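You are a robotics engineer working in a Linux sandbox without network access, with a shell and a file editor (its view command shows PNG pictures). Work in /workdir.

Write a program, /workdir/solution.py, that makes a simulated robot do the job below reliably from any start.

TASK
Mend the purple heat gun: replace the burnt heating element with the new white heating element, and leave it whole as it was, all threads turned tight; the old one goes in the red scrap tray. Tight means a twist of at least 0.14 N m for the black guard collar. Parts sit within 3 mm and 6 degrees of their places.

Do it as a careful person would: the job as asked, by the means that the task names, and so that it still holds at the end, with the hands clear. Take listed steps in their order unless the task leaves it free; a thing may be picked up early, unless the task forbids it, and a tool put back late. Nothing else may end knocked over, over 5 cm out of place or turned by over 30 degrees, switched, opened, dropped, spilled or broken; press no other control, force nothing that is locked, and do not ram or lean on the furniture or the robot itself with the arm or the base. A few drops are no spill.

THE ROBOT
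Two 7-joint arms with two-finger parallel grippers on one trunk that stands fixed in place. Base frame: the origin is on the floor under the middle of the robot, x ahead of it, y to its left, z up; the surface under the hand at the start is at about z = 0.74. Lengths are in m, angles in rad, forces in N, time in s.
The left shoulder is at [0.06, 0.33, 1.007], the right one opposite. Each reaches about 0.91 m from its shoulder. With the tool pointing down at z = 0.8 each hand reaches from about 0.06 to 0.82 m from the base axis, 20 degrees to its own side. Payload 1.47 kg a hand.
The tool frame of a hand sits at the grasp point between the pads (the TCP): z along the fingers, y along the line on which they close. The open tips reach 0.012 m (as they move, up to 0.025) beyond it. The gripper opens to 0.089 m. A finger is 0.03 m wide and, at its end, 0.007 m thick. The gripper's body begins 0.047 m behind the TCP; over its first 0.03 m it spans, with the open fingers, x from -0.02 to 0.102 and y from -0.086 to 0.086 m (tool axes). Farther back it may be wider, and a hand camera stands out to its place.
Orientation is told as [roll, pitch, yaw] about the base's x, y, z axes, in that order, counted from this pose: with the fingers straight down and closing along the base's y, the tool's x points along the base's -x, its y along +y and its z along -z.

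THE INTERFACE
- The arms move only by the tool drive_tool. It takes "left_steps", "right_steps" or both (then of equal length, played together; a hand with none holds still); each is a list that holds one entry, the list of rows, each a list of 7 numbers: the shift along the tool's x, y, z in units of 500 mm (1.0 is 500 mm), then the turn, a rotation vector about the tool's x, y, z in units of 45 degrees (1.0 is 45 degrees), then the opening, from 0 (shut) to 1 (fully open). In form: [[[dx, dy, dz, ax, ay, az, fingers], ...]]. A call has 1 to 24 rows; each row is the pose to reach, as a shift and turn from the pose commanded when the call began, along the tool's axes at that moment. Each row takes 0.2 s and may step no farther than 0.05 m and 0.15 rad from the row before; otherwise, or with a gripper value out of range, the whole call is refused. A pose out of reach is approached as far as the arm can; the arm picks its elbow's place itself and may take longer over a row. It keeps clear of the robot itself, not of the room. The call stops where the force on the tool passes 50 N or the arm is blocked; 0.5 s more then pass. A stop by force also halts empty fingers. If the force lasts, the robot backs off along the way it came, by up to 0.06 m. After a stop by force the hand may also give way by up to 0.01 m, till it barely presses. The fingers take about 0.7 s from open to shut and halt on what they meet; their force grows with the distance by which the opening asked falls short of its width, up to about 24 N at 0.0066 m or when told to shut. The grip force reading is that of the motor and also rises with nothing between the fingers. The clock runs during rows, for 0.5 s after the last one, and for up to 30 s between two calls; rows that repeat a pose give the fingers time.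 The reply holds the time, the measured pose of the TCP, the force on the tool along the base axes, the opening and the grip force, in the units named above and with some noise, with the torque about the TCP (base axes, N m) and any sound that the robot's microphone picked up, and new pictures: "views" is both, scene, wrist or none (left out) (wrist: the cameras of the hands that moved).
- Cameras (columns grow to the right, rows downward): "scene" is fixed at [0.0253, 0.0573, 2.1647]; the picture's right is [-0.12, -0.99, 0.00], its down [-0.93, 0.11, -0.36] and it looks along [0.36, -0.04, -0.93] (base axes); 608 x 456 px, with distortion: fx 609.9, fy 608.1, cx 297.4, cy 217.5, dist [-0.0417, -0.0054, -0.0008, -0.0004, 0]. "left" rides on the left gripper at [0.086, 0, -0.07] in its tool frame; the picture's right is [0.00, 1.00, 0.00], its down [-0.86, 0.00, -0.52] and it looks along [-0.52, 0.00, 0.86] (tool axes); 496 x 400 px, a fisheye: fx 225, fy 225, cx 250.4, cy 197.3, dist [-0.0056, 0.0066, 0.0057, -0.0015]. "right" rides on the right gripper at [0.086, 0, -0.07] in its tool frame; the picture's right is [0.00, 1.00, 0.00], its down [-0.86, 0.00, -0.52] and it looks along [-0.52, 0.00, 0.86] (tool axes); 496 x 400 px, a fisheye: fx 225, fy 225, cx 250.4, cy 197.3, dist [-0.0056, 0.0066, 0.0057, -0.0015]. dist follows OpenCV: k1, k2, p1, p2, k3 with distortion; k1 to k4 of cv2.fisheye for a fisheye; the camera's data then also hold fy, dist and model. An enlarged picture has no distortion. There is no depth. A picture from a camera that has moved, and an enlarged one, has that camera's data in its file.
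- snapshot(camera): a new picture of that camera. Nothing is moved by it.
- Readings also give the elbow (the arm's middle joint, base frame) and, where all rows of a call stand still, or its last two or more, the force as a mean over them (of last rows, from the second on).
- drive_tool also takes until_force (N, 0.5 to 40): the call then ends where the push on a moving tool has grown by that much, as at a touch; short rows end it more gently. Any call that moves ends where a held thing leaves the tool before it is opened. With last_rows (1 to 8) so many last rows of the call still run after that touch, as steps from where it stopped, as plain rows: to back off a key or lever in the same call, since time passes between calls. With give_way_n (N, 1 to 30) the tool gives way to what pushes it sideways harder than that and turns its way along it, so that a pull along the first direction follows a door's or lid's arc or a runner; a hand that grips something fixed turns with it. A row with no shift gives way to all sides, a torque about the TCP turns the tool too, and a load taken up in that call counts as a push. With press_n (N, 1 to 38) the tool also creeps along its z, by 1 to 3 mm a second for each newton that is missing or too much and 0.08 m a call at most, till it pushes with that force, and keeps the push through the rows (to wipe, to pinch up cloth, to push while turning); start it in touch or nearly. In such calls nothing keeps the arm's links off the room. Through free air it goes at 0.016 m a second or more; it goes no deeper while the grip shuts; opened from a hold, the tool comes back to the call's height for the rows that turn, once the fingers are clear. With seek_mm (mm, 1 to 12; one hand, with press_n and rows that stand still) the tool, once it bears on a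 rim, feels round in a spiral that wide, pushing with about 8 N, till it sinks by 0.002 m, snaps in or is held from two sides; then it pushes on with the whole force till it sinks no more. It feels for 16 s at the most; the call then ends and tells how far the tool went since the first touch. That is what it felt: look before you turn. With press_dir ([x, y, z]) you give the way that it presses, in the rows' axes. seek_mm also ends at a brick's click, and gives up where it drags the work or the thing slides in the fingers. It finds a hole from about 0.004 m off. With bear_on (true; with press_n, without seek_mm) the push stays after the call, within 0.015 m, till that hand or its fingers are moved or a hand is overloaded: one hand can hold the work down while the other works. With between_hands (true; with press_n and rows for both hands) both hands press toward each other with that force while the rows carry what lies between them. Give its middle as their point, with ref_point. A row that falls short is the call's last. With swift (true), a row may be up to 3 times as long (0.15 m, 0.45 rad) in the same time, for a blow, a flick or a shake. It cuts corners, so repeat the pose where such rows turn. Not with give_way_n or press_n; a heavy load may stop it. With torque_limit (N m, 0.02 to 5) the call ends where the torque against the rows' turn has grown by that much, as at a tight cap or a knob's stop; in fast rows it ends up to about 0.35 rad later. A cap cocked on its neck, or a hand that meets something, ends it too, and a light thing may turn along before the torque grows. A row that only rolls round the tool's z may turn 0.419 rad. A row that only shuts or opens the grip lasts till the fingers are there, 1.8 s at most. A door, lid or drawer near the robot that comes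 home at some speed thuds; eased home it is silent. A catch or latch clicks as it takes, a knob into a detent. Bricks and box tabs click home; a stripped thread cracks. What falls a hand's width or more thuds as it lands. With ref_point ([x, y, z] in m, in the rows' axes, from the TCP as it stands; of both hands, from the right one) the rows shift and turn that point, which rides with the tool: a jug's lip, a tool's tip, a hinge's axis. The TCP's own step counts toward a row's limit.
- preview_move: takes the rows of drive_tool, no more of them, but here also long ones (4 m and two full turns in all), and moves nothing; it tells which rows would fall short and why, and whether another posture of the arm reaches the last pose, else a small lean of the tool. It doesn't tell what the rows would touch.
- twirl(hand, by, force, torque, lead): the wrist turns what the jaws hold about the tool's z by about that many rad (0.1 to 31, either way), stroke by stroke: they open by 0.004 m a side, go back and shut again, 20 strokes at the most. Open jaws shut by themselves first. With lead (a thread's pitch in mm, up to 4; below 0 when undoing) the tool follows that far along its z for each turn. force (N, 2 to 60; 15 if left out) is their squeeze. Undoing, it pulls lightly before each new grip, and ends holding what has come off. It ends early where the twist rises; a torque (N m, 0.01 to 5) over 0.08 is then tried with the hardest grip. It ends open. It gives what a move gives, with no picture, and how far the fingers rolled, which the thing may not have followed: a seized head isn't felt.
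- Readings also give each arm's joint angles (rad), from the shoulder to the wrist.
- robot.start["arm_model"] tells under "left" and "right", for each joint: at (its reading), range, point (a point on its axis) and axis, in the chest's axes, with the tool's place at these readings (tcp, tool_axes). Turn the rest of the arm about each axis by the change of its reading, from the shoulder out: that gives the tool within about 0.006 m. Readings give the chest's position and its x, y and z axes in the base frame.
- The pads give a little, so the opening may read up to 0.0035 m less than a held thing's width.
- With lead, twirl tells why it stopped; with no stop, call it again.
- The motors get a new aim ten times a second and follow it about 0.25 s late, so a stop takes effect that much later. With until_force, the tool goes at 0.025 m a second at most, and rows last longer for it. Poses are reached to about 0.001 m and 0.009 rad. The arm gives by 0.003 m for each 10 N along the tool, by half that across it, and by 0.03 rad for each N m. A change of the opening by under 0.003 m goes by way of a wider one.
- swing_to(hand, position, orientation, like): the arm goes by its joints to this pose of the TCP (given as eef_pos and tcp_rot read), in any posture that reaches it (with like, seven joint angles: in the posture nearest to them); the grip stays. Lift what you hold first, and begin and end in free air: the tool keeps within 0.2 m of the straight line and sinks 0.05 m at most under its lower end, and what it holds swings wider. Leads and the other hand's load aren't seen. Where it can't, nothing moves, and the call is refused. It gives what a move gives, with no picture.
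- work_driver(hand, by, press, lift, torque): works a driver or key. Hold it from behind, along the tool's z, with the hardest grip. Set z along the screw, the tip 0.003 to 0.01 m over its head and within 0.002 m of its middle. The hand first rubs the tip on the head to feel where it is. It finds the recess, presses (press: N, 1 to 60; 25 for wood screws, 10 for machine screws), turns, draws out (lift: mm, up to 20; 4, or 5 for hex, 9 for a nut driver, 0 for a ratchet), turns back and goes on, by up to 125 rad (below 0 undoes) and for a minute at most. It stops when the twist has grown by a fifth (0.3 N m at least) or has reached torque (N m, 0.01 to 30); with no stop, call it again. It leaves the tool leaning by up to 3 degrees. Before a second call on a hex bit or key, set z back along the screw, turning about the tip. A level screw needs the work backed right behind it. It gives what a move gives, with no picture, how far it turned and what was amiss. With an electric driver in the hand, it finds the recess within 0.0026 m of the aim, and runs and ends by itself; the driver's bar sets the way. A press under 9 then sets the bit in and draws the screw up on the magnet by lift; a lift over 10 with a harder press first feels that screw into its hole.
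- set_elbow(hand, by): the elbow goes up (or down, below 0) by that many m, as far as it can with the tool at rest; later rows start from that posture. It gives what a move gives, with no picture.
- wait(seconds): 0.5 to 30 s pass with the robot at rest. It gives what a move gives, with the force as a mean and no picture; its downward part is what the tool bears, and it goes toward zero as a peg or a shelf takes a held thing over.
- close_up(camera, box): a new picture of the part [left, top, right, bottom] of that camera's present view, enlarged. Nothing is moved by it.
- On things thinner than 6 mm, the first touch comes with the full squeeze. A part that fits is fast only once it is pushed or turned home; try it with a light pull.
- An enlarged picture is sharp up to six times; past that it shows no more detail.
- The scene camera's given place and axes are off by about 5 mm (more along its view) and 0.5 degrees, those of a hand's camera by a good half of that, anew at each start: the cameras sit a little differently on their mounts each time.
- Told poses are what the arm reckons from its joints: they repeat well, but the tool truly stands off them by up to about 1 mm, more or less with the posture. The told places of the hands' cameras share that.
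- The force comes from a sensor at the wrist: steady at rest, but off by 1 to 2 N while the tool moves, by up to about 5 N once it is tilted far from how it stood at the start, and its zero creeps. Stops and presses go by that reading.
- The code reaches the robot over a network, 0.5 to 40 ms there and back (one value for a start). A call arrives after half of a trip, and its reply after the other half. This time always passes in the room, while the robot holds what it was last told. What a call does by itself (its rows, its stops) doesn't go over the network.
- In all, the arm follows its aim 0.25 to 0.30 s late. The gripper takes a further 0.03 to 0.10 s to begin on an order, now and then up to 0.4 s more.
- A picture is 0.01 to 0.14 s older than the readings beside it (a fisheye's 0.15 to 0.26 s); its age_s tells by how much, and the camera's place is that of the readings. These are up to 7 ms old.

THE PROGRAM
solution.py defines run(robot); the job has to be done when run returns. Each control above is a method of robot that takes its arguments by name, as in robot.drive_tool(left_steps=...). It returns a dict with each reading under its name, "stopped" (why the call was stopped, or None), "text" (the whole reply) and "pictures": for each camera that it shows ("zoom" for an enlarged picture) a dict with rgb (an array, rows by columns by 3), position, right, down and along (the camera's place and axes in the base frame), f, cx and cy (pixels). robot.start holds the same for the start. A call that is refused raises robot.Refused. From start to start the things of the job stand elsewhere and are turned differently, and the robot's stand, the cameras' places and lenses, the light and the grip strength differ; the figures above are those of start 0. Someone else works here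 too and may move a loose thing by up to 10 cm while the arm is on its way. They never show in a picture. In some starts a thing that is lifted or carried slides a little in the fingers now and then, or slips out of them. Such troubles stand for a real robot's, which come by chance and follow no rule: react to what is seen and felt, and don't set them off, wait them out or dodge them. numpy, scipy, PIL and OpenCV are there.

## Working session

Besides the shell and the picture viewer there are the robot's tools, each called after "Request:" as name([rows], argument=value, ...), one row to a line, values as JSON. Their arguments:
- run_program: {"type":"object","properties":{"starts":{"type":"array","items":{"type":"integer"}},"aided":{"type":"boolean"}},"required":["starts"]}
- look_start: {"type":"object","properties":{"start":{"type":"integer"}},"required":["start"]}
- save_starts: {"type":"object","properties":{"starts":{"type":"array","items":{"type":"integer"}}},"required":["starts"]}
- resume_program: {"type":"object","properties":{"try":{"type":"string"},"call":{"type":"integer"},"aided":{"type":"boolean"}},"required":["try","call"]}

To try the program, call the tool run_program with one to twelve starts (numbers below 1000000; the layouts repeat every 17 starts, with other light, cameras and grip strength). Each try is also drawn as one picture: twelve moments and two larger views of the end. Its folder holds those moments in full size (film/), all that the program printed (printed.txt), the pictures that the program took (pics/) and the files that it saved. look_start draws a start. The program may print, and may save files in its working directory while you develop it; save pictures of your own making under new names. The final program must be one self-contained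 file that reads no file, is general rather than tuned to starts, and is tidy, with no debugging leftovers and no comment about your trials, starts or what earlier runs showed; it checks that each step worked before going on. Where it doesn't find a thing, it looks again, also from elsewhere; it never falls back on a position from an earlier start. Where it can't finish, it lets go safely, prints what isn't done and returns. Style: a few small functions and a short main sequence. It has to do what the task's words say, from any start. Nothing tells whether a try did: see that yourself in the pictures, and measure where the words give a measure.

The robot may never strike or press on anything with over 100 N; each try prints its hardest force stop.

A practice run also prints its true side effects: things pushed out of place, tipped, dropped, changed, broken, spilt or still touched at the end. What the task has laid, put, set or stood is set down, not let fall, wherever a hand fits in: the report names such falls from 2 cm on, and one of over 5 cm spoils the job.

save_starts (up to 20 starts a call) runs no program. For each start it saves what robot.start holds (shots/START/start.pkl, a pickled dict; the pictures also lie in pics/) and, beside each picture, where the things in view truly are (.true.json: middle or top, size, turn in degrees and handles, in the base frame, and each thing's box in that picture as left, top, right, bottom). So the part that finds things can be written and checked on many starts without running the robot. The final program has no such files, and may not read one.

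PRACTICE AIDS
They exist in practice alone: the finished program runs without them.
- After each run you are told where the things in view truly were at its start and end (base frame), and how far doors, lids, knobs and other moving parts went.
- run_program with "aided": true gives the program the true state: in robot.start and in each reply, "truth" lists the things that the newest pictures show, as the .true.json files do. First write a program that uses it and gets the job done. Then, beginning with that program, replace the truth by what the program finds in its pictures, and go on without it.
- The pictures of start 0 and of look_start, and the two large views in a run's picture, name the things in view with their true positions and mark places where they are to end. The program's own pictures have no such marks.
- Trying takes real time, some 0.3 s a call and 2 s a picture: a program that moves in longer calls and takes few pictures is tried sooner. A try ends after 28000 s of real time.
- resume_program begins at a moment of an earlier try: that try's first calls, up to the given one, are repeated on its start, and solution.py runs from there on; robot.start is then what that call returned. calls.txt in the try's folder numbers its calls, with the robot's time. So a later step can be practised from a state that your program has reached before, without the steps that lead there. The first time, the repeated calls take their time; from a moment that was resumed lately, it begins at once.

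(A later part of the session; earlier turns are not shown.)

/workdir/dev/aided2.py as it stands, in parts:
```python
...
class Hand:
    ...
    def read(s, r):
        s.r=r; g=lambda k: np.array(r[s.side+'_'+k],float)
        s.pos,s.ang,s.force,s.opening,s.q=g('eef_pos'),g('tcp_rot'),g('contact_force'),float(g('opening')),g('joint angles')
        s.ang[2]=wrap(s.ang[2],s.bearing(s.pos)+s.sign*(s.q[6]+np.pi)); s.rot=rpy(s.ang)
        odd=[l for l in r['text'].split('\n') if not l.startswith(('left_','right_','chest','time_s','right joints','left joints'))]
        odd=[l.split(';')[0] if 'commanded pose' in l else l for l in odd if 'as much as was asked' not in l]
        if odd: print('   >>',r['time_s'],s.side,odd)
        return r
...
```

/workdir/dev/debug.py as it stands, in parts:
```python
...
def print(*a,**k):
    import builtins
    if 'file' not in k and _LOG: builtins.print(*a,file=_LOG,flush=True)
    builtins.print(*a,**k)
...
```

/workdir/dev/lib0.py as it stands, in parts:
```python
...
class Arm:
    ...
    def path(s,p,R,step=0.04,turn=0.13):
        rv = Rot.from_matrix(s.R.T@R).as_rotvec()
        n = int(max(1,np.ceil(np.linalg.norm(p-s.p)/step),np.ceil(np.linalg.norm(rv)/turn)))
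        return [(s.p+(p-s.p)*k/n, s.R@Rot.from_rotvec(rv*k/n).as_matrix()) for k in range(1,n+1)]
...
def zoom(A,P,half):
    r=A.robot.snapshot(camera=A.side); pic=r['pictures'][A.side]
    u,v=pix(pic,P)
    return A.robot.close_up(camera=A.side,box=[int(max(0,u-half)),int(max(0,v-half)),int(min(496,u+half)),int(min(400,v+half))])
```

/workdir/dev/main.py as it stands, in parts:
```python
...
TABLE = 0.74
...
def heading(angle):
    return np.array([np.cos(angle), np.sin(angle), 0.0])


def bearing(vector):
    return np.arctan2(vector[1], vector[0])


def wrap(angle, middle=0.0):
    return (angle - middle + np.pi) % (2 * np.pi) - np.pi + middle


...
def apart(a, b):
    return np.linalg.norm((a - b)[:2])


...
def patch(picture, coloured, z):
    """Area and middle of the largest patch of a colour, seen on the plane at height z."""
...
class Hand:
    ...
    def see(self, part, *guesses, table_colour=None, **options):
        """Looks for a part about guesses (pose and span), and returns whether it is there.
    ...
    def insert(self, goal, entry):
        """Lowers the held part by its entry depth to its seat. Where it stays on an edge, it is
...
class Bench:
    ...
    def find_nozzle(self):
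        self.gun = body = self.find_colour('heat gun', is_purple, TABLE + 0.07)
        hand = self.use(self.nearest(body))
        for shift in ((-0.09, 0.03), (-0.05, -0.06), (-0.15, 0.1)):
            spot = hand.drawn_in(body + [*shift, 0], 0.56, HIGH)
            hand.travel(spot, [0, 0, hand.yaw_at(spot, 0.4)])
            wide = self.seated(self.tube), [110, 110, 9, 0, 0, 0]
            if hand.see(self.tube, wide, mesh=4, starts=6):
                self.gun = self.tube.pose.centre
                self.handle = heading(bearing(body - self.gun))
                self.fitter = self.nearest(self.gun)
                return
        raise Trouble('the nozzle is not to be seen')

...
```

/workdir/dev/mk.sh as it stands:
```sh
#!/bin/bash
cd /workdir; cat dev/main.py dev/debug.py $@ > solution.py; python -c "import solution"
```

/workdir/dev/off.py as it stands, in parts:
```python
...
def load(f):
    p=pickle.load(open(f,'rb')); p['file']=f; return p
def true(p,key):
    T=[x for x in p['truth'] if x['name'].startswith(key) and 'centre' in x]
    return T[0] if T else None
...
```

```bash
cd /workdir; for d in runs/039_start135 runs/037_start118 runs/035_start101 runs/042_start152; do [ -f $d/log.txt ] && { echo == $d; grep -E "grasp|touch True.*set_down" $d/log.txt | cut -c1-160; }; done; sed -n 40,135p runs/046_start169/calls.txt | awk '{printf "%s:%s:%s  ", $1,$2,$4}'; python - <<'P'
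import json,glob
for f in sorted(glob.glob('/workdir/runs/046_start169/pics/*zoom.json'),key=lambda f:int(f.split('/')[-1].split('_')[0]))[:50]:
    d=json.load(open(f)); print(f.split('/')[-1],[round(x,3) for x in d['position']],[round(x,2) for x in d['along']])
P
```

```text
== runs/039_start135
   grasp l white element [0.5891, 0.2658, 0.7709] [0.   0.   3.95] open 0.0259 load -0.2 room 0.0200 clutter 439
   touch True l [0.4756, -0.1255, 0.771] open 0.0257 set_down<put_aside<lay_out
   touch True r [0.4744, 0.0893, 0.7769] open 0.0516 set_down<put_aside<take_off
   grasp r tube [0.6455, -0.0317, 0.9156] [-0.    0.   -0.12] open 0.0324 load -0.9 room -0.0226 clutter 439
   touch True r [0.5448, -0.0001, 0.79] open 0.0324 set_down<put_aside<take_off
   grasp r burnt element [0.6354, -0.0308, 0.9145] [-0.   -0.61 -0.  ] open 0.0259 load -1.9 room -0.0231 clutter 439
   touch True r [0.6345, -0.3464, 0.7704] open 0.0259 set_down<scrap
   grasp r white element [0.4733, -0.1467, 0.768] [ 0.    0.96 -1.57] open 0.0257 load -0.9 room 0.0200 clutter 439
   grasp r tube [0.5455, 0.0003, 0.7898] [ 0.01  0.   -0.  ] open 0.0329 load -0.8 room 0.0200 clutter 439
   grasp r collar [0.4758, 0.0888, 0.7747] [-0.   -0.    0.19] open 0.0504 load -0.6 room 0.0200 clutter 439
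== runs/037_start118
   grasp l white element [0.5842, 0.2624, 0.7708] [ 0.   -0.    3.96] open 0.026 load -0.0 room 0.0200 clutter 453
   touch True l [0.4757, -0.1321, 0.7704] open 0.0256 set_down<put_aside<lay_out
   touch True r [0.4758, 0.0892, 0.7782] open 0.0516 set_down<put_aside<take_off
   grasp r tube [0.6451, -0.0302, 0.9161] [-0.    0.   -0.13] open 0.0324 load -0.3 room -0.0225 clutter 453
   touch True r [0.5449, -0.0008, 0.7899] open 0.032 set_down<put_aside<take_off
   grasp r burnt element [0.6351, -0.03, 0.9157] [-0.   -0.61  0.  ] open 0.026 load -0.1 room -0.0235 clutter 453
   touch True r [0.6373, -0.3465, 0.7705] open 0.0256 set_down<scrap
   grasp r white element [0.4735, -0.1462, 0.768] [ 0.01  0.96 -1.56] open 0.0256 load -0.5 room 0.0200 clutter 453
   touch True r [0.4752, -0.1461, 0.8163] open 0.0252 set_down<put_aside<free_hands<recover
   grasp r white element [0.4964, -0.142, 0.7716] [ 0.28 -0.   -4.54] open 0.0256 load -0.7 room 0.0094 clutter 0
   touch True r [0.4705, -0.1121, 0.7718] open 0.0252 set_down<put_aside<fetch<plug_in
   grasp r white element [0.4752, -0.1454, 0.768] [ 0.    0.96 -1.58] open 0.0256 load -0.0 room 0.0200 clutter 0
   grasp r tube [0.546, -0.0, 0.7899] [-0. -0. -0.] open 0.0328 load -0.4 room 0.0200 clutter 0
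   grasp r collar [0.4783, 0.0018, 0.7754] [0.   0.   0.07] open 0.0516 load -0.4 room 0.0200 clutter 0
40:51.8:close_up  41:54.2:drive_tool  42:54.2:close_up  43:56.6:drive_tool  44:56.6:close_up  45:59.6:drive_tool  46:61.5:swing_to  47:64.4:drive_tool  48:64.5:close_up  49:69.1:drive_tool  50:69.1:close_up  51:72.5:close_up  52:76.6:drive_tool  53:77.5:drive_tool  54:82.2:swing_to  55:83.7:drive_tool  56:92.1:drive_tool  57:92.1:close_up  58:96.0:drive_tool  59:98.3:drive_tool  60:99.5:drive_tool  61:101.5:drive_tool  62:103.7:drive_tool  63:106.8:drive_tool  64:114.8:drive_tool  65:114.8:close_up  66:116.9:close_up  67:120.5:drive_tool  68:123.5:drive_tool  69:124.5:drive_tool  70:126.0:drive_tool  71:127.8:drive_tool  72:129.0:drive_tool  73:130.2:drive_tool  74:131.9:drive_tool  75:133.8:drive_tool  76:135.6:drive_tool  77:141.8:swing_to  78:143.4:drive_tool  79:145.6:swing_to  80:148.4:drive_tool  81:150.5:drive_tool  82:150.5:close_up  83:152.2:drive_tool  84:153.4:drive_tool  85:154.3:drive_tool  86:155.3:drive_tool  87:158.9:drive_tool  88:219.4:twirl  89:221.5:drive_tool  90:223.6:drive_tool  91:225.6:drive_tool  92:233.2:drive_tool  93:233.2:close_up  94:234.7:close_up  95:238.0:drive_tool  96:241.0:drive_tool  97:242.1:drive_tool  98:242.9:drive_tool  99:244.7:drive_tool  100:245.8:drive_tool  101:247.0:drive_tool  102:248.8:drive_tool  103:250.5:drive_tool  104:251.9:drive_tool  105:254.0:drive_tool  106:256.6:drive_tool  107:256.6:close_up  108:258.1:drive_tool  109:260.5:drive_tool  110:261.7:drive_tool  111:263.7:drive_tool  112:266.3:drive_tool  113:267.9:drive_tool  114:270.0:drive_tool  115:277.1:drive_tool  116:277.2:close_up  117:278.7:close_up  118:281.9:drive_tool  119:284.9:drive_tool  120:286.0:drive_tool  121:286.8:drive_tool  122:288.6:drive_tool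  123:289.7:drive_tool  124:290.9:drive_tool  125:292.7:drive_tool  126:295.6:drive_tool  127:297.0:drive_tool  128:299.2:swing_to  129:300.5:drive_tool  130:301.3:drive_tool  131:307.1:swing_to  132:309.4:drive_tool  133:316.0:drive_tool  134:319.2:drive_tool  135:320.5:drive_tool  015_zoom.json [0.439, -0.033, 1.17] [0.5, 0.1, -0.86]
025_zoom.json [0.563, -0.008, 1.025] [0.89, -0.23, -0.41]
028_zoom.json [0.563, -0.053, 1.026] [0.88, 0.23, -0.41]
030_zoom.json [0.584, -0.092, 1.025] [0.67, 0.62, -0.41]
041_zoom.json [0.73, -0.046, 1.046] [-0.51, 0.09, -0.86]
043_zoom.json [0.659, 0.053, 1.047] [-0.08, -0.51, -0.86]
046_zoom.json [0.559, -0.021, 1.046] [0.52, -0.07, -0.85]
048_zoom.json [0.556, -0.047, 1.025] [0.9, 0.16, -0.4]
051_zoom.json [0.559, -0.004, 1.024] [0.87, -0.29, -0.41]
053_zoom.json [0.584, 0.036, 1.024] [0.62, -0.68, -0.4]
058_zoom.json [0.44, 0.059, 1.095] [0.52, 0.05, -0.85]
061_zoom.json [0.4, 0.108, 1.096] [0.51, 0.07, -0.86]
062_zoom.json [0.4, 0.108, 1.096] [0.51, 0.07, -0.86]
071_zoom.json [0.647, 0.326, 0.892] [-0.36, -0.37, -0.86]
082_zoom.json [0.476, -0.075, 0.906] [0.0, -0.52, -0.85]
083_zoom.json [0.476, -0.075, 0.906] [0.0, -0.52, -0.85]
103_zoom.json [0.561, -0.023, 1.048] [0.51, -0.07, -0.86]
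117_zoom.json [0.392, 0.104, 0.91] [0.51, -0.11, -0.85]
118_zoom.json [0.392, 0.105, 0.91] [0.51, -0.11, -0.85]
132_zoom.json [0.561, -0.022, 1.035] [0.51, -0.07, -0.86]
143_zoom.json [0.462, -0.224, 0.922] [0.52, -0.11, -0.85]
144_zoom.json [0.462, -0.224, 0.922] [0.52, -0.11, -0.85]
171_zoom.json [0.526, -0.033, 0.972] [0.92, -0.0, -0.4]
193_zoom.json [0.639, -0.36, 0.942] [-0.0, 0.41, -0.91]
194_zoom.json [0.639, -0.36, 0.942] [-0.0, 0.41, -0.91]
201_zoom.json [0.638, -0.356, 0.938] [0.0, 0.39, -0.92]
213_zoom.json [0.453, -0.25, 0.888] [0.24, 0.51, -0.82]
224_zoom.json [0.476, -0.25, 0.907] [-0.0, 0.52, -0.86]
225_zoom.json [0.476, -0.25, 0.907] [-0.0, 0.52, -0.86]
239_zoom.json [0.454, -0.249, 0.888] [0.24, 0.52, -0.82]
244_zoom.json [0.452, -0.249, 0.903] [0.24, 0.52, -0.82]
245_zoom.json [0.452, -0.249, 0.903] [0.24, 0.52, -0.82]
255_zoom.json [0.455, -0.251, 0.889] [0.23, 0.52, -0.82]
262_zoom.json [0.452, -0.249, 0.904] [0.23, 0.52, -0.82]
263_zoom.json [0.452, -0.249, 0.903] [0.23, 0.52, -0.82]
273_zoom.json [0.452, -0.25, 0.889] [0.24, 0.52, -0.82]
280_zoom.json [0.453, -0.249, 0.905] [0.23, 0.52, -0.83]
281_zoom.json [0.453, -0.249, 0.905] [0.23, 0.52, -0.83]
291_zoom.json [0.453, -0.249, 0.889] [0.24, 0.52, -0.82]
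298_zoom.json [0.453, -0.25, 0.902] [0.24, 0.52, -0.82]
299_zoom.json [0.453, -0.25, 0.902] [0.24, 0.52, -0.82]
309_zoom.json [0.453, -0.25, 0.888] [0.24, 0.51, -0.82]
314_zoom.json [0.452, -0.249, 0.904] [0.24, 0.51, -0.82]
315_zoom.json [0.452, -0.249, 0.905] [0.24, 0.51, -0.82]
325_zoom.json [0.454, -0.25, 0.889] [0.23, 0.52, -0.82]
332_zoom.json [0.453, -0.248, 0.904] [0.23, 0.52, -0.82]
333_zoom.json [0.453, -0.248, 0.904] [0.23, 0.52, -0.82]
343_zoom.json [0.452, -0.25, 0.888] [0.24, 0.52, -0.82]
350_zoom.json [0.452, -0.249, 0.903] [0.24, 0.51, -0.82]
351_zoom.json [0.452, -0.249, 0.903] [0.24, 0.51, -0.82]
```

```bash
cd /workdir; cat > /tmp/a.py <<'P'
import json,glob,sys,cv2,numpy as np
sys.path.insert(0,'/workdir/dev')
import main as M
def load(f):
    d=json.load(open(f[:-4]+'.json')); d['rgb']=cv2.imread(f)[...,::-1].copy()
    for k in ('position','right','down','along'): d[k]=np.array(d[k])
    d['axes']=np.array([d['right'],d['down'],d['along']]); 
    if 'f' not in d: d['f']=d['fx']
    return d
if __name__=='__main__':
  for n in ('005_left','006_right','007_left','008_right'):
    p=load(f'runs/046_start169/pics/{n}.png')
    print(n,p['position'],p.get('model'),M.patch(p,M.is_purple,M.TABLE+0.07),M.patch(p,M.is_red,M.TABLE+0.02))
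  ims=[cv2.resize(cv2.imread(f'runs/046_start169/pics/{n}.png'),(420,400)) for n in ('007_left','008_right','062_zoom','083_zoom','213_zoom','225_zoom','239_zoom','245_zoom','144_zoom')]
  cv2.imwrite('dev/m0.png',np.vstack([np.hstack(ims[i:i+3]) for i in (0,3,6)]))
P
python /tmp/a.py; ls runs/046_start169/pics | sort -n | grep -v zoom | grep png | head -20
```

```text
005_left [0.2868 0.1188 1.1738] fisheye (0.0047, array([ 0.62659997, -0.0362    ,  0.81      ])) (0.019836, array([ 0.62999994, -0.32100001,  0.76      ]))
006_right [ 0.3086 -0.2439  1.1712] fisheye (0.0045119999999999995, array([ 0.63722426, -0.08626979,  0.81      ])) (0.018668, array([ 0.63600004, -0.32800001,  0.76      ]))
007_left [0.2868 0.1188 1.1738] fisheye (0.00464, array([ 0.6263504 , -0.03514335,  0.81      ])) (0.019847999999999998, array([ 0.63      , -0.32100001,  0.76      ]))
008_right [ 0.3086 -0.2439  1.1712] fisheye (0.004448, array([ 0.63617218, -0.08693641,  0.81      ])) (0.018699999999999998, array([ 0.63600004, -0.32800001,  0.76      ]))
000_left.png
000_right.png
000_scene.png
002_left.png
004_right.png
005_left.png
006_right.png
007_left.png
008_right.png
188_left.png
189_right.png
206_left.png
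207_right.png
```

View /workdir/dev/m0.png

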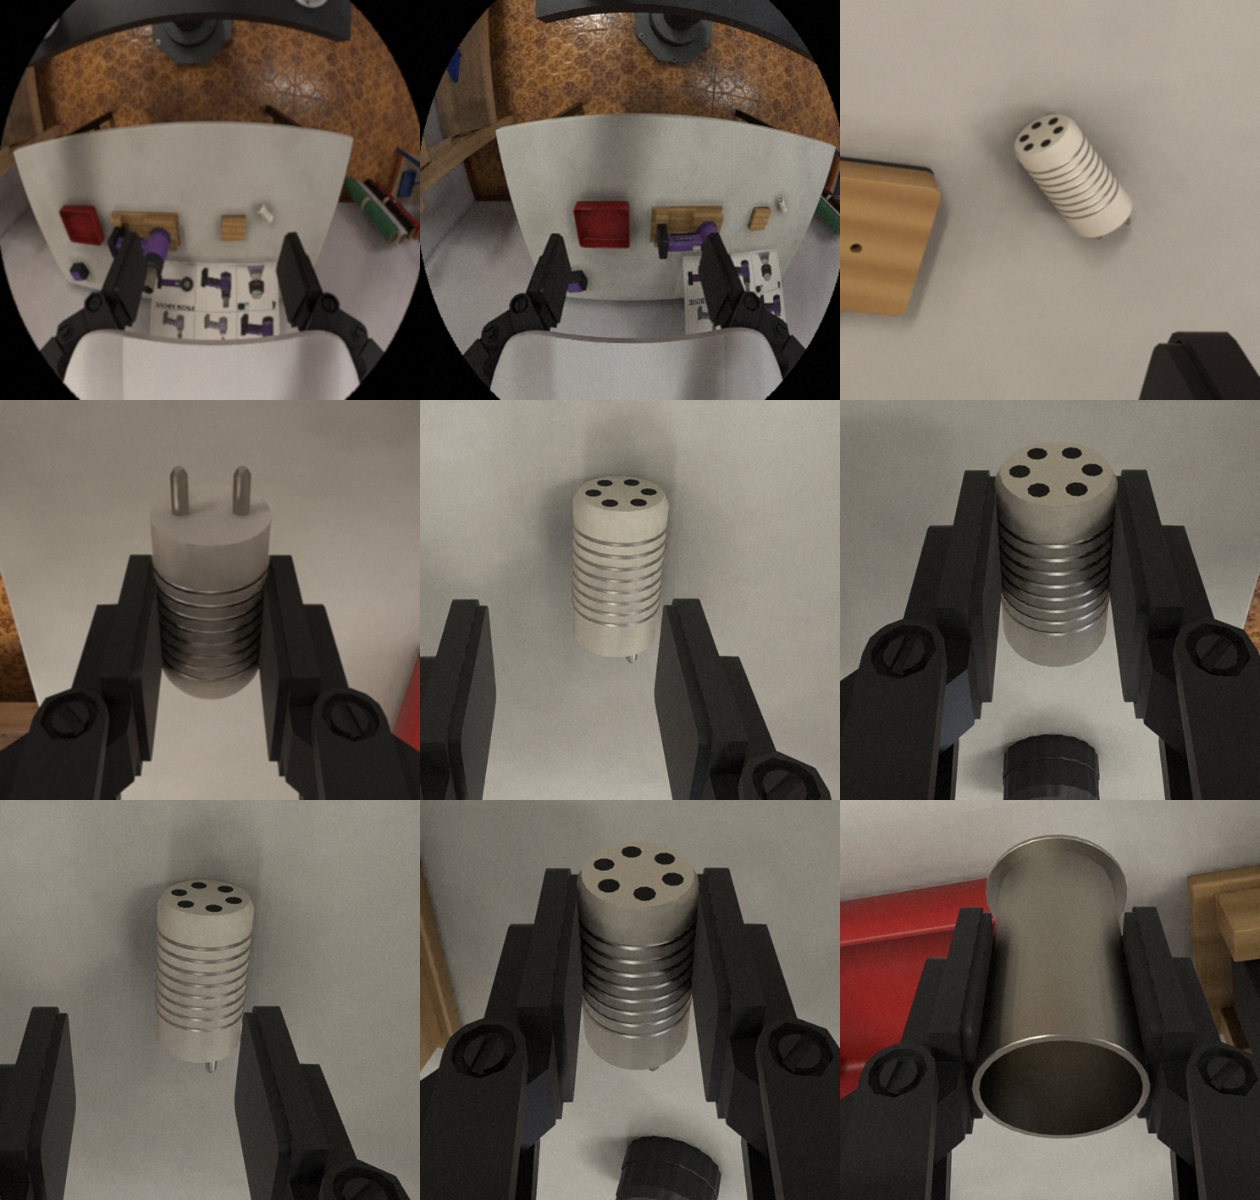

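```bash
cd /workdir; cat > /tmp/b.py <<'P'
import json,glob,sys,cv2,numpy as np,os
sys.path.insert(0,'/tmp'); from a import load,M
import pickle
G={}
for s in range(17):
    d=json.load(open(glob.glob(f'shots/{s}/pics/*scene*.true.json')[0])); L=d if isinstance(d,list) else d['things']
    G[s]=np.array([x['centre'] for x in L if x['name'].startswith('steel')][0])
out=[]
for d in sorted(glob.glob('runs/03[1-9]_*')+glob.glob('runs/04*')):
    s=int(d.split('start')[1]); Z=sorted(glob.glob(d+'/pics/*zoom.png'),key=lambda f:int(f.split('/')[-1].split('_')[0]))
    if not Z or not os.path.exists(d+'/pics/007_left.png'): continue
    p=load(Z[0]); g=G[s%17]
    if p['position'][2]<1.14: continue
    a,m=M.patch(p,M.is_purple,M.TABLE+0.07)
    a0,m0=max((M.patch(load(d+f'/pics/{n}.png'),M.is_purple,M.TABLE+0.07) for n in ('007_left','008_right')),key=lambda x:x[0])
    f=lambda m: np.degrees(M.wrap(M.bearing(m-g)+np.pi/2)) if m is not None else np.nan
    out.append((d,round(a,4),round(f(m)),round(M.apart(m,g),3),f(m0)))
print(len(out)); e=np.array([o[2] for o in out]); e0=np.array([o[4] for o in out])
print('new',np.percentile(e,[0,5,50,95,100]),'old',np.nanpercentile(e0,[0,5,50,95,100]).round())
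for o in sorted(out,key=lambda o:-abs(o[2]))[:8]: print(o)
for o in sorted(out,key=lambda o:-abs(o[4]))[:5]: print(o)
print(min(o[1] for o in out),min(o[3] for o in out))
P
time python /tmp/b.py
```

```text
118
new [-15. -13.  -6.   0.   2.] old [-75. -19.  -9.   8.  13.]
('runs/033_start87', 0.0042, -15, np.float64(0.054), np.float64(-5.029026911928189))
('runs/031_start60', 0.0048, -14, np.float64(0.051), np.float64(-3.9909344887210145))
('runs/033_start82', 0.0048, -14, np.float64(0.051), np.float64(-17.859178944371024))
('runs/035_start111', 0.0048, -14, np.float64(0.051), np.float64(-13.215747579309252))
('runs/039_start131', 0.0049, -14, np.float64(0.055), np.float64(-19.66661376832371))
('runs/037_start121', 0.0051, -13, np.float64(0.052), np.float64(-16.972190669863156))
('runs/046_start169', 0.0049, -13, np.float64(0.051), np.float64(-74.58173125497254))
('runs/046_start173', 0.0047, -12, np.float64(0.056), np.float64(-3.562403160294198))
('runs/046_start169', 0.0049, -13, np.float64(0.051), np.float64(-74.58173125497254))
('runs/033_start88', 0.005, -9, np.float64(0.05), np.float64(-48.83079678747252))
('runs/035_start105', 0.0055, -11, np.float64(0.054), np.float64(-25.372533953508835))
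('runs/039_start131', 0.0049, -14, np.float64(0.055), np.float64(-19.66661376832371))
('runs/045_start8', 0.0052, -9, np.float64(0.053), np.float64(-19.322675385195133))
0.0036 0.042
real	0m12.492s
user	0m9.792s
sys	0m2.350s
```

```bash
cd /workdir; python - <<'P'
s=open('dev/main.py').read()
old="""            if hand.see(self.tube, wide, mesh=4, starts=6):
                self.gun = self.tube.pose.centre
                self.handle = heading(bearing(body - self.gun))
"""
new="""            seen = hand.see(self.tube, wide, mesh=4, starts=6)
            area, middle = patch(hand.picture, is_purple, TABLE + 0.07)
            if seen and area > 0.002:
                self.gun = self.tube.pose.centre
                self.handle = heading(bearing(middle - self.gun))
"""
assert old in s
open('dev/main.py','w').write(s.replace(old,new))
P
cp dev/main.py dev/main_v17.py; cp dev/main.py solution.py; python - <<'P'
import sys; sys.path.insert(0,'/tmp')
from a import load
import solution as M
p=load('runs/046_start169/pics/015_zoom.png'); print(M.patch(p,M.is_purple,M.TABLE+0.07))
P
diff dev/final_v15.py solution.py
```

```text
(0.0049, array([ 0.63392645, -0.0798477 ,  0.81      ]))
144a145
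>     balked: bool = False        # whether the last try to grip it failed
277c278
<         return (shade > 0.62) == (part.shades[1] > 1)
---
>         return (shade > 0.56) == (part.shades[1] > 1)
484a486,487
>         if part.pinned and self.opening > part.width + 0.0012:
>             raise lose(part, 'is not alone between the fingers')
673c676
<             Part('white element', shades=(0.42, 9), **element))
---
>             Part('white element', shades=(0.25, 9), **element))
719c722,724
<             if hand.see(self.tube, wide, mesh=4, starts=6):
---
>             seen = hand.see(self.tube, wide, mesh=4, starts=6)
>             area, middle = patch(hand.picture, is_purple, TABLE + 0.07)
>             if seen and area > 0.002:
721c726
<                 self.handle = heading(bearing(body - self.gun))
---
>                 self.handle = heading(bearing(middle - self.gun))
826c831
<     def room(self, part, pos, angles):
---
>     def room(self, part, pos, angles, opening=None):
833c838
<         return min(0.02, clearance(pos, angles, 1.4 * part.width, posts + self.clutter))
---
>         return min(0.02, clearance(pos, angles, opening or 1.4 * part.width, posts + self.clutter))
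890c895
<             part.lost = True
---
>             part.lost = part.balked = True
895a901,921
>     def pull_clear(self, part):
>         """Takes a lying part by its ends, and draws it out from beside what hems it in."""
>         pos, opening = at_height(part.pose.centre, TABLE + 0.026), part.length + 0.014
>         hand = self.use(self.nearest(pos))
>         yaws = bearing(part.pose.frame[:, 2]) + np.array([0.5, -0.5]) * np.pi
> 
>         def merit(way):
>             out, angles = way
>             return (self.room(part, pos + 0.009 * out, angles, opening)
>                     + self.room(part, pos + 0.04 * out, angles, 0.001) - 0.001 * out[0])
> 
>         out, angles = max(((heading(a), [0, 0, b]) for a in yaws for b in yaws), key=merit)
>         part.lost = True
>         hand.fingers(opening)
>         hand.travel(pos + 0.009 * out + 0.05 * UP, angles)
>         hand.lower(pos + 0.009 * out)
>         hand.fingers(0)
>         hand.go(pos + 0.05 * out + 0.001 * UP, step=0.005, until_force=5)
>         hand.fingers(opening)
>         self.search(part)
> 
899a926,928
>         balked, part.balked = part.balked, False
>         if balked and not stance(part.pose.frame):
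>             self.pull_clear(part)
1101c1130
<     for _ in range(6):
---
>     for _ in range(8):
```

Request:
run_program(starts=[174,175,176,177,178,179,180,181,182,183,184,186])

```text
start 174: the program ran to its end; ended at 777 s after 341 calls; force stops 0; side effects: none; picture: runs/047_start174/film.png
truly, at the start (base frame, m): steel nozzle tube middle [0.495, -0.08, 0.899], turned -90.0 degrees; white heating element middle [0.387, -0.164, 0.753], turned -82.0 degrees; black guard collar middle [0.495, -0.08, 0.87], turned -90.0 degrees; burnt heating element middle [0.495, -0.08, 0.89], turned -90.0 degrees; red scrap tray top [0.485, -0.375, 0.744], turned -90.0 degrees; purple heat gun middle [0.495, -0.137, 0.81], turned -90.0 degrees; red scrap tray middle [0.485, -0.375, 0.757], turned -90.0 degrees; spares block middle [0.485, 0.13, 0.749], turned -90.0 degrees
truly, at the end (base frame, m): steel nozzle tube middle [0.495, -0.081, 0.899], turned -112.0 degrees; white heating element middle [0.496, -0.081, 0.89], turned -91.0 degrees; black guard collar middle [0.496, -0.081, 0.87], turned -129.0 degrees; burnt heating element middle [0.485, -0.37, 0.757], turned -180.0 degrees; red scrap tray top [0.485, -0.375, 0.744], turned -90.0 degrees; red scrap tray middle [0.485, -0.375, 0.757], turned -90.0 degrees
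Trouble: the white element is not between the fingers

start 175: the program ran to its end; ended at 943 s after 494 calls; force stops 0; side effects: none; picture: runs/047_start175/film.png
truly, at the start (base frame, m): steel nozzle tube middle [0.545, -0.03, 0.899], turned -90.0 degrees; white heating element middle [0.438, -0.104, 0.753], turned 20.0 degrees; black guard collar middle [0.545, -0.03, 0.87], turned -90.0 degrees; burnt heating element middle [0.545, -0.03, 0.89], turned -90.0 degrees; red scrap tray top [0.535, -0.325, 0.744], turned -90.0 degrees; purple heat gun middle [0.545, -0.087, 0.81], turned -90.0 degrees; red scrap tray middle [0.535, -0.325, 0.757], turned -90.0 degrees; spares block middle [0.535, 0.18, 0.749], turned -90.0 degrees
truly, at the end (base frame, m): steel nozzle tube middle [0.546, -0.03, 0.899], turned -132.0 degrees; white heating element middle [0.546, -0.029, 0.89], turned 89.0 degrees; black guard collar middle [0.546, -0.029, 0.87], turned -127.0 degrees; burnt heating element middle [0.535, -0.32, 0.757], turned 180.0 degrees; red scrap tray top [0.535, -0.325, 0.744], turned -90.0 degrees; red scrap tray middle [0.535, -0.325, 0.757], turned -90.0 degrees
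Trouble: the tube does not go in

start 176: the program ran to its end; ended at 618 s after 272 calls; force stops 0; side effects: none; picture: runs/047_start176/film.png
truly, at the start (base frame, m): steel nozzle tube middle [0.545, -0.03, 0.899], turned -90.0 degrees; white heating element middle [0.552, 0.113, 0.753], turned 106.0 degrees; black guard collar middle [0.545, -0.03, 0.87], turned -90.0 degrees; burnt heating element middle [0.545, -0.03, 0.89], turned -90.0 degrees; red scrap tray top [0.535, -0.325, 0.744], turned -90.0 degrees; purple heat gun middle [0.545, -0.087, 0.81], turned -90.0 degrees; red scrap tray middle [0.535, -0.325, 0.757], turned -90.0 degrees; spares block middle [0.535, 0.18, 0.749], turned -90.0 degrees
truly, at the end (base frame, m): steel nozzle tube middle [0.545, -0.031, 0.899], turned -112.0 degrees; white heating element middle [0.545, -0.031, 0.89], turned 90.0 degrees; black guard collar middle [0.545, -0.031, 0.87], turned -127.0 degrees; burnt heating element middle [0.535, -0.32, 0.757], turned -180.0 degrees; red scrap tray top [0.535, -0.325, 0.744], turned -90.0 degrees; red scrap tray middle [0.535, -0.325, 0.757], turned -90.0 degrees

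start 177: the program ran to its end; ended at 647 s after 296 calls; force stops 0; side effects: none; picture: runs/047_start177/film.png
truly, at the start (base frame, m): steel nozzle tube middle [0.595, -0.03, 0.899], turned -90.0 degrees; white heating element middle [0.671, 0.193, 0.753], turned 47.0 degrees; black guard collar middle [0.595, -0.03, 0.87], turned -90.0 degrees; burnt heating element middle [0.595, -0.03, 0.89], turned -90.0 degrees; red scrap tray top [0.585, -0.325, 0.744], turned -90.0 degrees; spares block middle [0.585, 0.18, 0.749], turned -90.0 degrees; purple heat gun middle [0.595, -0.087, 0.81], turned -90.0 degrees; heat gun leaflet middle [0.818, 0.229, 0.873], turned -91.0 degrees
truly, at the end (base frame, m): steel nozzle tube middle [0.594, -0.031, 0.899], turned -108.0 degrees; white heating element middle [0.594, -0.031, 0.89], turned 91.0 degrees; black guard collar middle [0.594, -0.031, 0.87], turned -120.0 degrees; burnt heating element middle [0.586, -0.319, 0.757], turned 180.0 degrees; red scrap tray top [0.585, -0.325, 0.744], turned -90.0 degrees; red scrap tray middle [0.585, -0.325, 0.757], turned -90.0 degrees

start 178: the program ran to its end; ended at 688 s after 322 calls; force stops 0; side effects: none; picture: runs/047_start178/film.png
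truly, at the start (base frame, m): steel nozzle tube middle [0.595, 0.02, 0.899], turned -90.0 degrees; white heating element middle [0.449, 0.008, 0.753], turned 141.0 degrees; black guard collar middle [0.595, 0.02, 0.87], turned -90.0 degrees; red scrap tray top [0.585, -0.275, 0.744], turned -90.0 degrees; purple heat gun middle [0.595, -0.036, 0.81], turned -90.0 degrees; spares block middle [0.585, 0.23, 0.749], turned -90.0 degrees
truly, at the end (base frame, m): steel nozzle tube middle [0.596, 0.019, 0.899], turned -96.0 degrees; white heating element middle [0.596, 0.02, 0.89], turned 89.0 degrees; black guard collar middle [0.596, 0.02, 0.87], turned 79.0 degrees; burnt heating element middle [0.584, -0.271, 0.757], turned 180.0 degrees; red scrap tray top [0.585, -0.275, 0.744], turned -90.0 degrees

start 179: the program ran to its end; ended at 922 s after 429 calls; force stops 0; side effects: none; picture: runs/047_start179/film.png
truly, at the start (base frame, m): steel nozzle tube middle [0.495, 0.07, 0.899], turned -90.0 degrees; white heating element middle [0.517, 0.187, 0.753], turned -107.0 degrees; black guard collar middle [0.495, 0.07, 0.87], turned -90.0 degrees; burnt heating element middle [0.495, 0.07, 0.89], turned -90.0 degrees; red scrap tray top [0.485, -0.225, 0.744], turned -90.0 degrees; purple heat gun middle [0.495, 0.013, 0.81], turned -90.0 degrees; spares block middle [0.485, 0.28, 0.749], turned -90.0 degrees; heat gun leaflet middle [0.674, 0.233, 0.873], turned -92.0 degrees; red scrap tray middle [0.485, -0.225, 0.757], turned -90.0 degrees
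truly, at the end (base frame, m): steel nozzle tube middle [0.495, 0.069, 0.899], turned -69.0 degrees; white heating element middle [0.495, 0.069, 0.89], turned -90.0 degrees; black guard collar middle [0.495, 0.069, 0.87], turned 80.0 degrees; burnt heating element middle [0.487, -0.223, 0.757], turned 180.0 degrees; red scrap tray top [0.485, -0.225, 0.744], turned -90.0 degrees; spares block middle [0.485, 0.28, 0.749], turned -90.0 degrees; red scrap tray middle [0.485, -0.225, 0.757], turned -90.0 degrees
Trouble: the element has come loose

start 180: the program ran to its end; ended at 635 s after 287 calls; force stops 0; side effects: none; picture: runs/047_start180/film.png
truly, at the start (base frame, m): steel nozzle tube middle [0.595, 0.07, 0.899], turned -90.0 degrees; white heating element middle [0.392, 0.207, 0.753], turned -27.0 degrees; black guard collar middle [0.595, 0.07, 0.87], turned -90.0 degrees; burnt heating element middle [0.595, 0.07, 0.89], turned -90.0 degrees; red scrap tray top [0.585, -0.225, 0.744], turned -90.0 degrees; purple heat gun middle [0.595, 0.013, 0.81], turned -90.0 degrees; red scrap tray middle [0.585, -0.225, 0.757], turned -90.0 degrees
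truly, at the end (base frame, m): steel nozzle tube middle [0.594, 0.07, 0.899], turned -91.0 degrees; white heating element middle [0.594, 0.07, 0.89], turned 90.0 degrees; black guard collar middle [0.594, 0.07, 0.87], turned 78.0 degrees; burnt heating element middle [0.585, -0.219, 0.757], turned -179.0 degrees; red scrap tray top [0.585, -0.225, 0.744], turned -90.0 degrees

start 181: the program ran to its end; ended at 935 s after 418 calls; force stops 0; side effects: none; picture: runs/047_start181/film.png
truly, at the start (base frame, m): steel nozzle tube middle [0.595, -0.08, 0.899], turned -90.0 degrees; white heating element middle [0.727, -0.121, 0.753], turned -52.0 degrees; black guard collar middle [0.595, -0.08, 0.87], turned -90.0 degrees; burnt heating element middle [0.595, -0.08, 0.89], turned -90.0 degrees; red scrap tray top [0.585, -0.375, 0.744], turned -90.0 degrees; purple heat gun middle [0.595, -0.137, 0.81], turned -90.0 degrees; red scrap tray middle [0.585, -0.375, 0.757], turned -90.0 degrees; spares block middle [0.585, 0.13, 0.749], turned -90.0 degrees
truly, at the end (base frame, m): steel nozzle tube middle [0.596, -0.081, 0.899], turned -108.0 degrees; white heating element middle [0.596, -0.081, 0.89], turned -90.0 degrees; black guard collar middle [0.596, -0.081, 0.87], turned -117.0 degrees; burnt heating element middle [0.587, -0.37, 0.757], turned -180.0 degrees; red scrap tray top [0.585, -0.375, 0.744], turned -90.0 degrees; red scrap tray middle [0.585, -0.375, 0.757], turned -90.0 degrees
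Trouble: the white element slipped out of the fingers
Trouble: the white element is not in its seat
Trouble: the white element is not to be seen

start 182: the program ran to its end; ended at 660 s after 287 calls; force stops 0; side effects: none; picture: runs/047_start182/film.png
truly, at the start (base frame, m): steel nozzle tube middle [0.545, -0.03, 0.899], turned -90.0 degrees; white heating element middle [0.537, 0.281, 0.753], turned -28.0 degrees; black guard collar middle [0.545, -0.03, 0.87], turned -90.0 degrees; burnt heating element middle [0.545, -0.03, 0.89], turned -90.0 degrees; red scrap tray top [0.535, -0.325, 0.744], turned -90.0 degrees; spares block middle [0.535, 0.18, 0.749], turned -90.0 degrees; purple heat gun middle [0.545, -0.086, 0.81], turned -90.0 degrees; red scrap tray middle [0.535, -0.325, 0.757], turned -90.0 degrees
truly, at the end (base frame, m): steel nozzle tube middle [0.545, -0.031, 0.899], turned -110.0 degrees; white heating element middle [0.545, -0.031, 0.89], turned 90.0 degrees; black guard collar middle [0.545, -0.031, 0.87], turned -127.0 degrees; burnt heating element middle [0.536, -0.317, 0.757], turned 180.0 degrees; red scrap tray top [0.535, -0.325, 0.744], turned -90.0 degrees; red scrap tray middle [0.535, -0.325, 0.757], turned -90.0 degrees

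start 183: the program ran to its end; ended at 642 s after 295 calls; force stops 0; side effects: none; picture: runs/047_start183/film.png
truly, at the start (base frame, m): steel nozzle tube middle [0.545, -0.03, 0.899], turned -90.0 degrees; white heating element middle [0.605, 0.202, 0.753], turned -14.0 degrees; black guard collar middle [0.545, -0.03, 0.87], turned -90.0 degrees; burnt heating element middle [0.545, -0.03, 0.89], turned -90.0 degrees; red scrap tray top [0.535, -0.325, 0.744], turned -90.0 degrees; purple heat gun middle [0.545, -0.086, 0.81], turned -90.0 degrees; spares block middle [0.535, 0.18, 0.749], turned -90.0 degrees; red scrap tray middle [0.535, -0.325, 0.757], turned -90.0 degrees
truly, at the end (base frame, m): steel nozzle tube middle [0.545, -0.031, 0.899], turned -111.0 degrees; white heating element middle [0.546, -0.031, 0.89], turned 90.0 degrees; black guard collar middle [0.546, -0.031, 0.87], turned -126.0 degrees; burnt heating element middle [0.534, -0.319, 0.757], turned -180.0 degrees; red scrap tray top [0.535, -0.325, 0.744], turned -90.0 degrees; red scrap tray middle [0.535, -0.325, 0.757], turned -90.0 degrees

start 184: the program ran to its end; ended at 648 s after 297 calls; force stops 0; side effects: none; picture: runs/047_start184/film.png
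truly, at the start (base frame, m): steel nozzle tube middle [0.595, 0.12, 0.899], turned -90.0 degrees; white heating element middle [0.423, 0.183, 0.753], turned -102.0 degrees; black guard collar middle [0.595, 0.12, 0.87], turned -90.0 degrees; burnt heating element middle [0.595, 0.12, 0.89], turned -90.0 degrees; red scrap tray top [0.585, -0.175, 0.744], turned -90.0 degrees; purple heat gun middle [0.595, 0.064, 0.81], turned -90.0 degrees; spares block middle [0.585, 0.33, 0.749], turned -90.0 degrees
truly, at the end (base frame, m): steel nozzle tube middle [0.594, 0.119, 0.899], turned -97.0 degrees; white heating element middle [0.594, 0.119, 0.89], turned 90.0 degrees; black guard collar middle [0.594, 0.119, 0.87], turned 66.0 degrees; burnt heating element middle [0.586, -0.171, 0.757], turned -180.0 degrees; red scrap tray top [0.585, -0.175, 0.744], turned -90.0 degrees; spares block middle [0.585, 0.33, 0.749], turned -90.0 degrees

start 186: the program ran to its end; ended at 641 s after 281 calls; force stops 0; side effects: none; picture: runs/047_start186/film.png
truly, at the start (base frame, m): steel nozzle tube middle [0.645, -0.03, 0.899], turned -90.0 degrees; white heating element middle [0.592, 0.27, 0.753], turned -44.0 degrees; black guard collar middle [0.645, -0.03, 0.87], turned -90.0 degrees; burnt heating element middle [0.645, -0.03, 0.89], turned -90.0 degrees; red scrap tray top [0.635, -0.325, 0.744], turned -90.0 degrees; purple heat gun middle [0.645, -0.086, 0.81], turned -90.0 degrees
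truly, at the end (base frame, m): steel nozzle tube middle [0.645, -0.029, 0.899], turned -101.0 degrees; white heating element middle [0.645, -0.03, 0.89], turned 90.0 degrees; black guard collar middle [0.645, -0.03, 0.87], turned -114.0 degrees; burnt heating element middle [0.638, -0.321, 0.757], turned 180.0 degrees; red scrap tray top [0.635, -0.325, 0.744], turned -90.0 degrees
```

View /workdir/runs/047_start181/film.png

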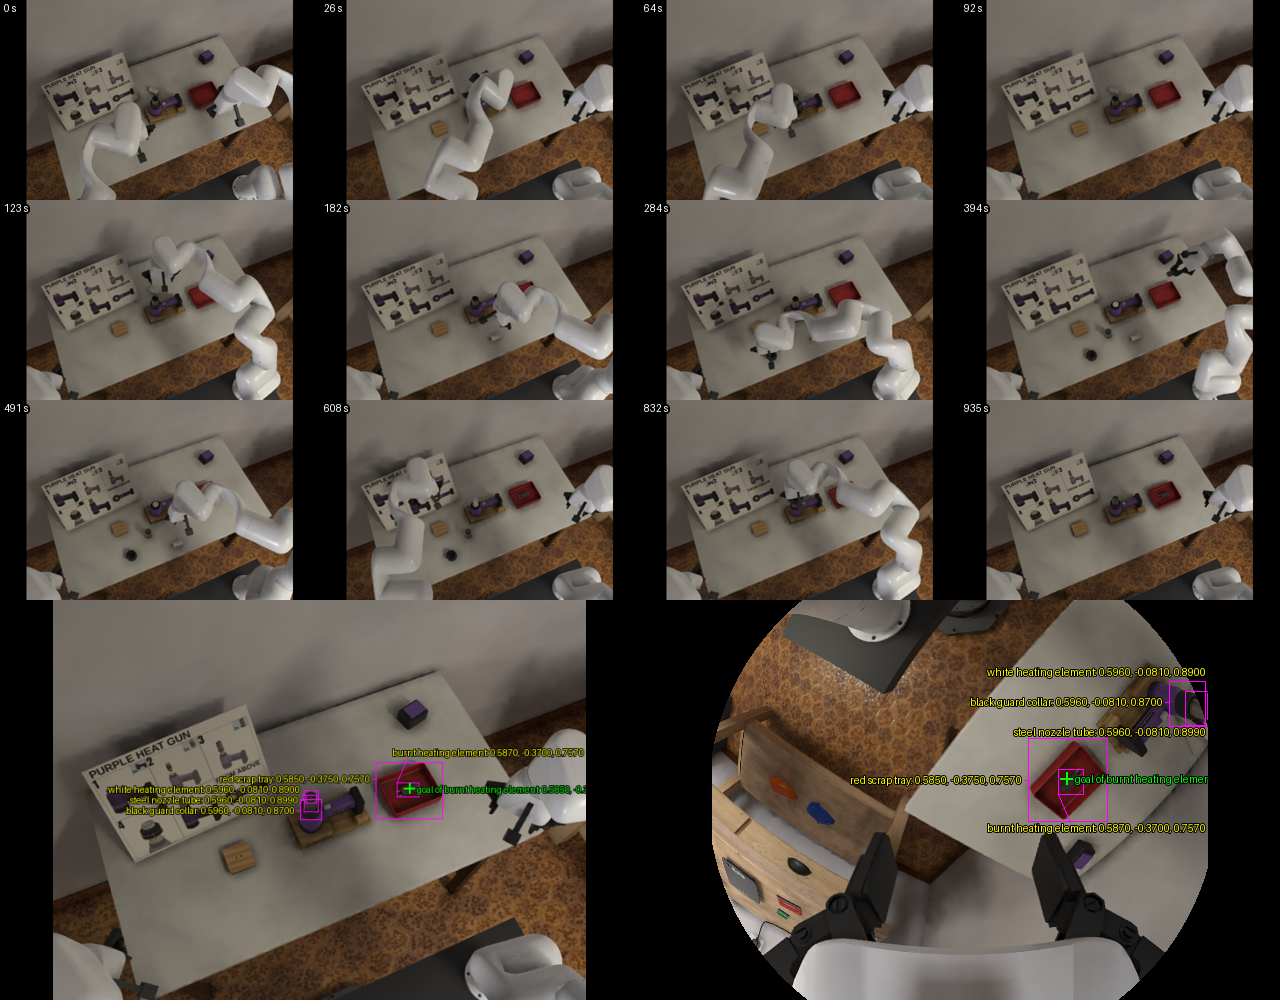

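```bash
cd /workdir; for s in 174 175 179 181; do echo == $s; cat runs/047_start$s/printed.txt; grep twirl runs/047_start$s/calls.txt; done; cat > /tmp/c.py <<'P'
import glob,sys,cv2,numpy as np
d=sys.argv[1]; lo=int(sys.argv[2]); n=int(sys.argv[3])
Z=[f for f in sorted(glob.glob(d+'/pics/*zoom.png'),key=lambda f:int(f.split('/')[-1].split('_')[0])) if int(f.split('/')[-1].split('_')[0])>=lo][:n]
ims=[]
for f in Z:
    i=cv2.resize(cv2.imread(f),(200,200),interpolation=cv2.INTER_AREA); cv2.putText(i,f.split('/')[-1].split('_')[0],(3,16),0,0.55,(0,255,255),2); ims.append(i)
while len(ims)%8: ims.append(np.zeros((200,200,3),np.uint8))
cv2.imwrite(sys.argv[4],np.vstack([np.hstack(ims[i:i+8]) for i in range(0,len(ims),8)]))
P
python /tmp/c.py runs/047_start181 200 64 dev/m0.png;  python /tmp/c.py runs/047_start179 230 40 dev/m1.png; python /tmp/c.py runs/047_start175 230 32 dev/m2.png
```

```text
== 174
Trouble: the white element is not between the fingers
128 305.1 s twirl
327 756.6 s twirl
== 175
Trouble: the tube does not go in
104 252.4 s twirl
479 918.7 s twirl
== 179
Trouble: the element has come loose
84 202.2 s twirl
417 905.9 s twirl
== 181
Trouble: the white element slipped out of the fingers
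Trouble: the white element is not in its seat
Trouble: the white element is not to be seen
104 254.6 s twirl
404 912.9 s twirl
```

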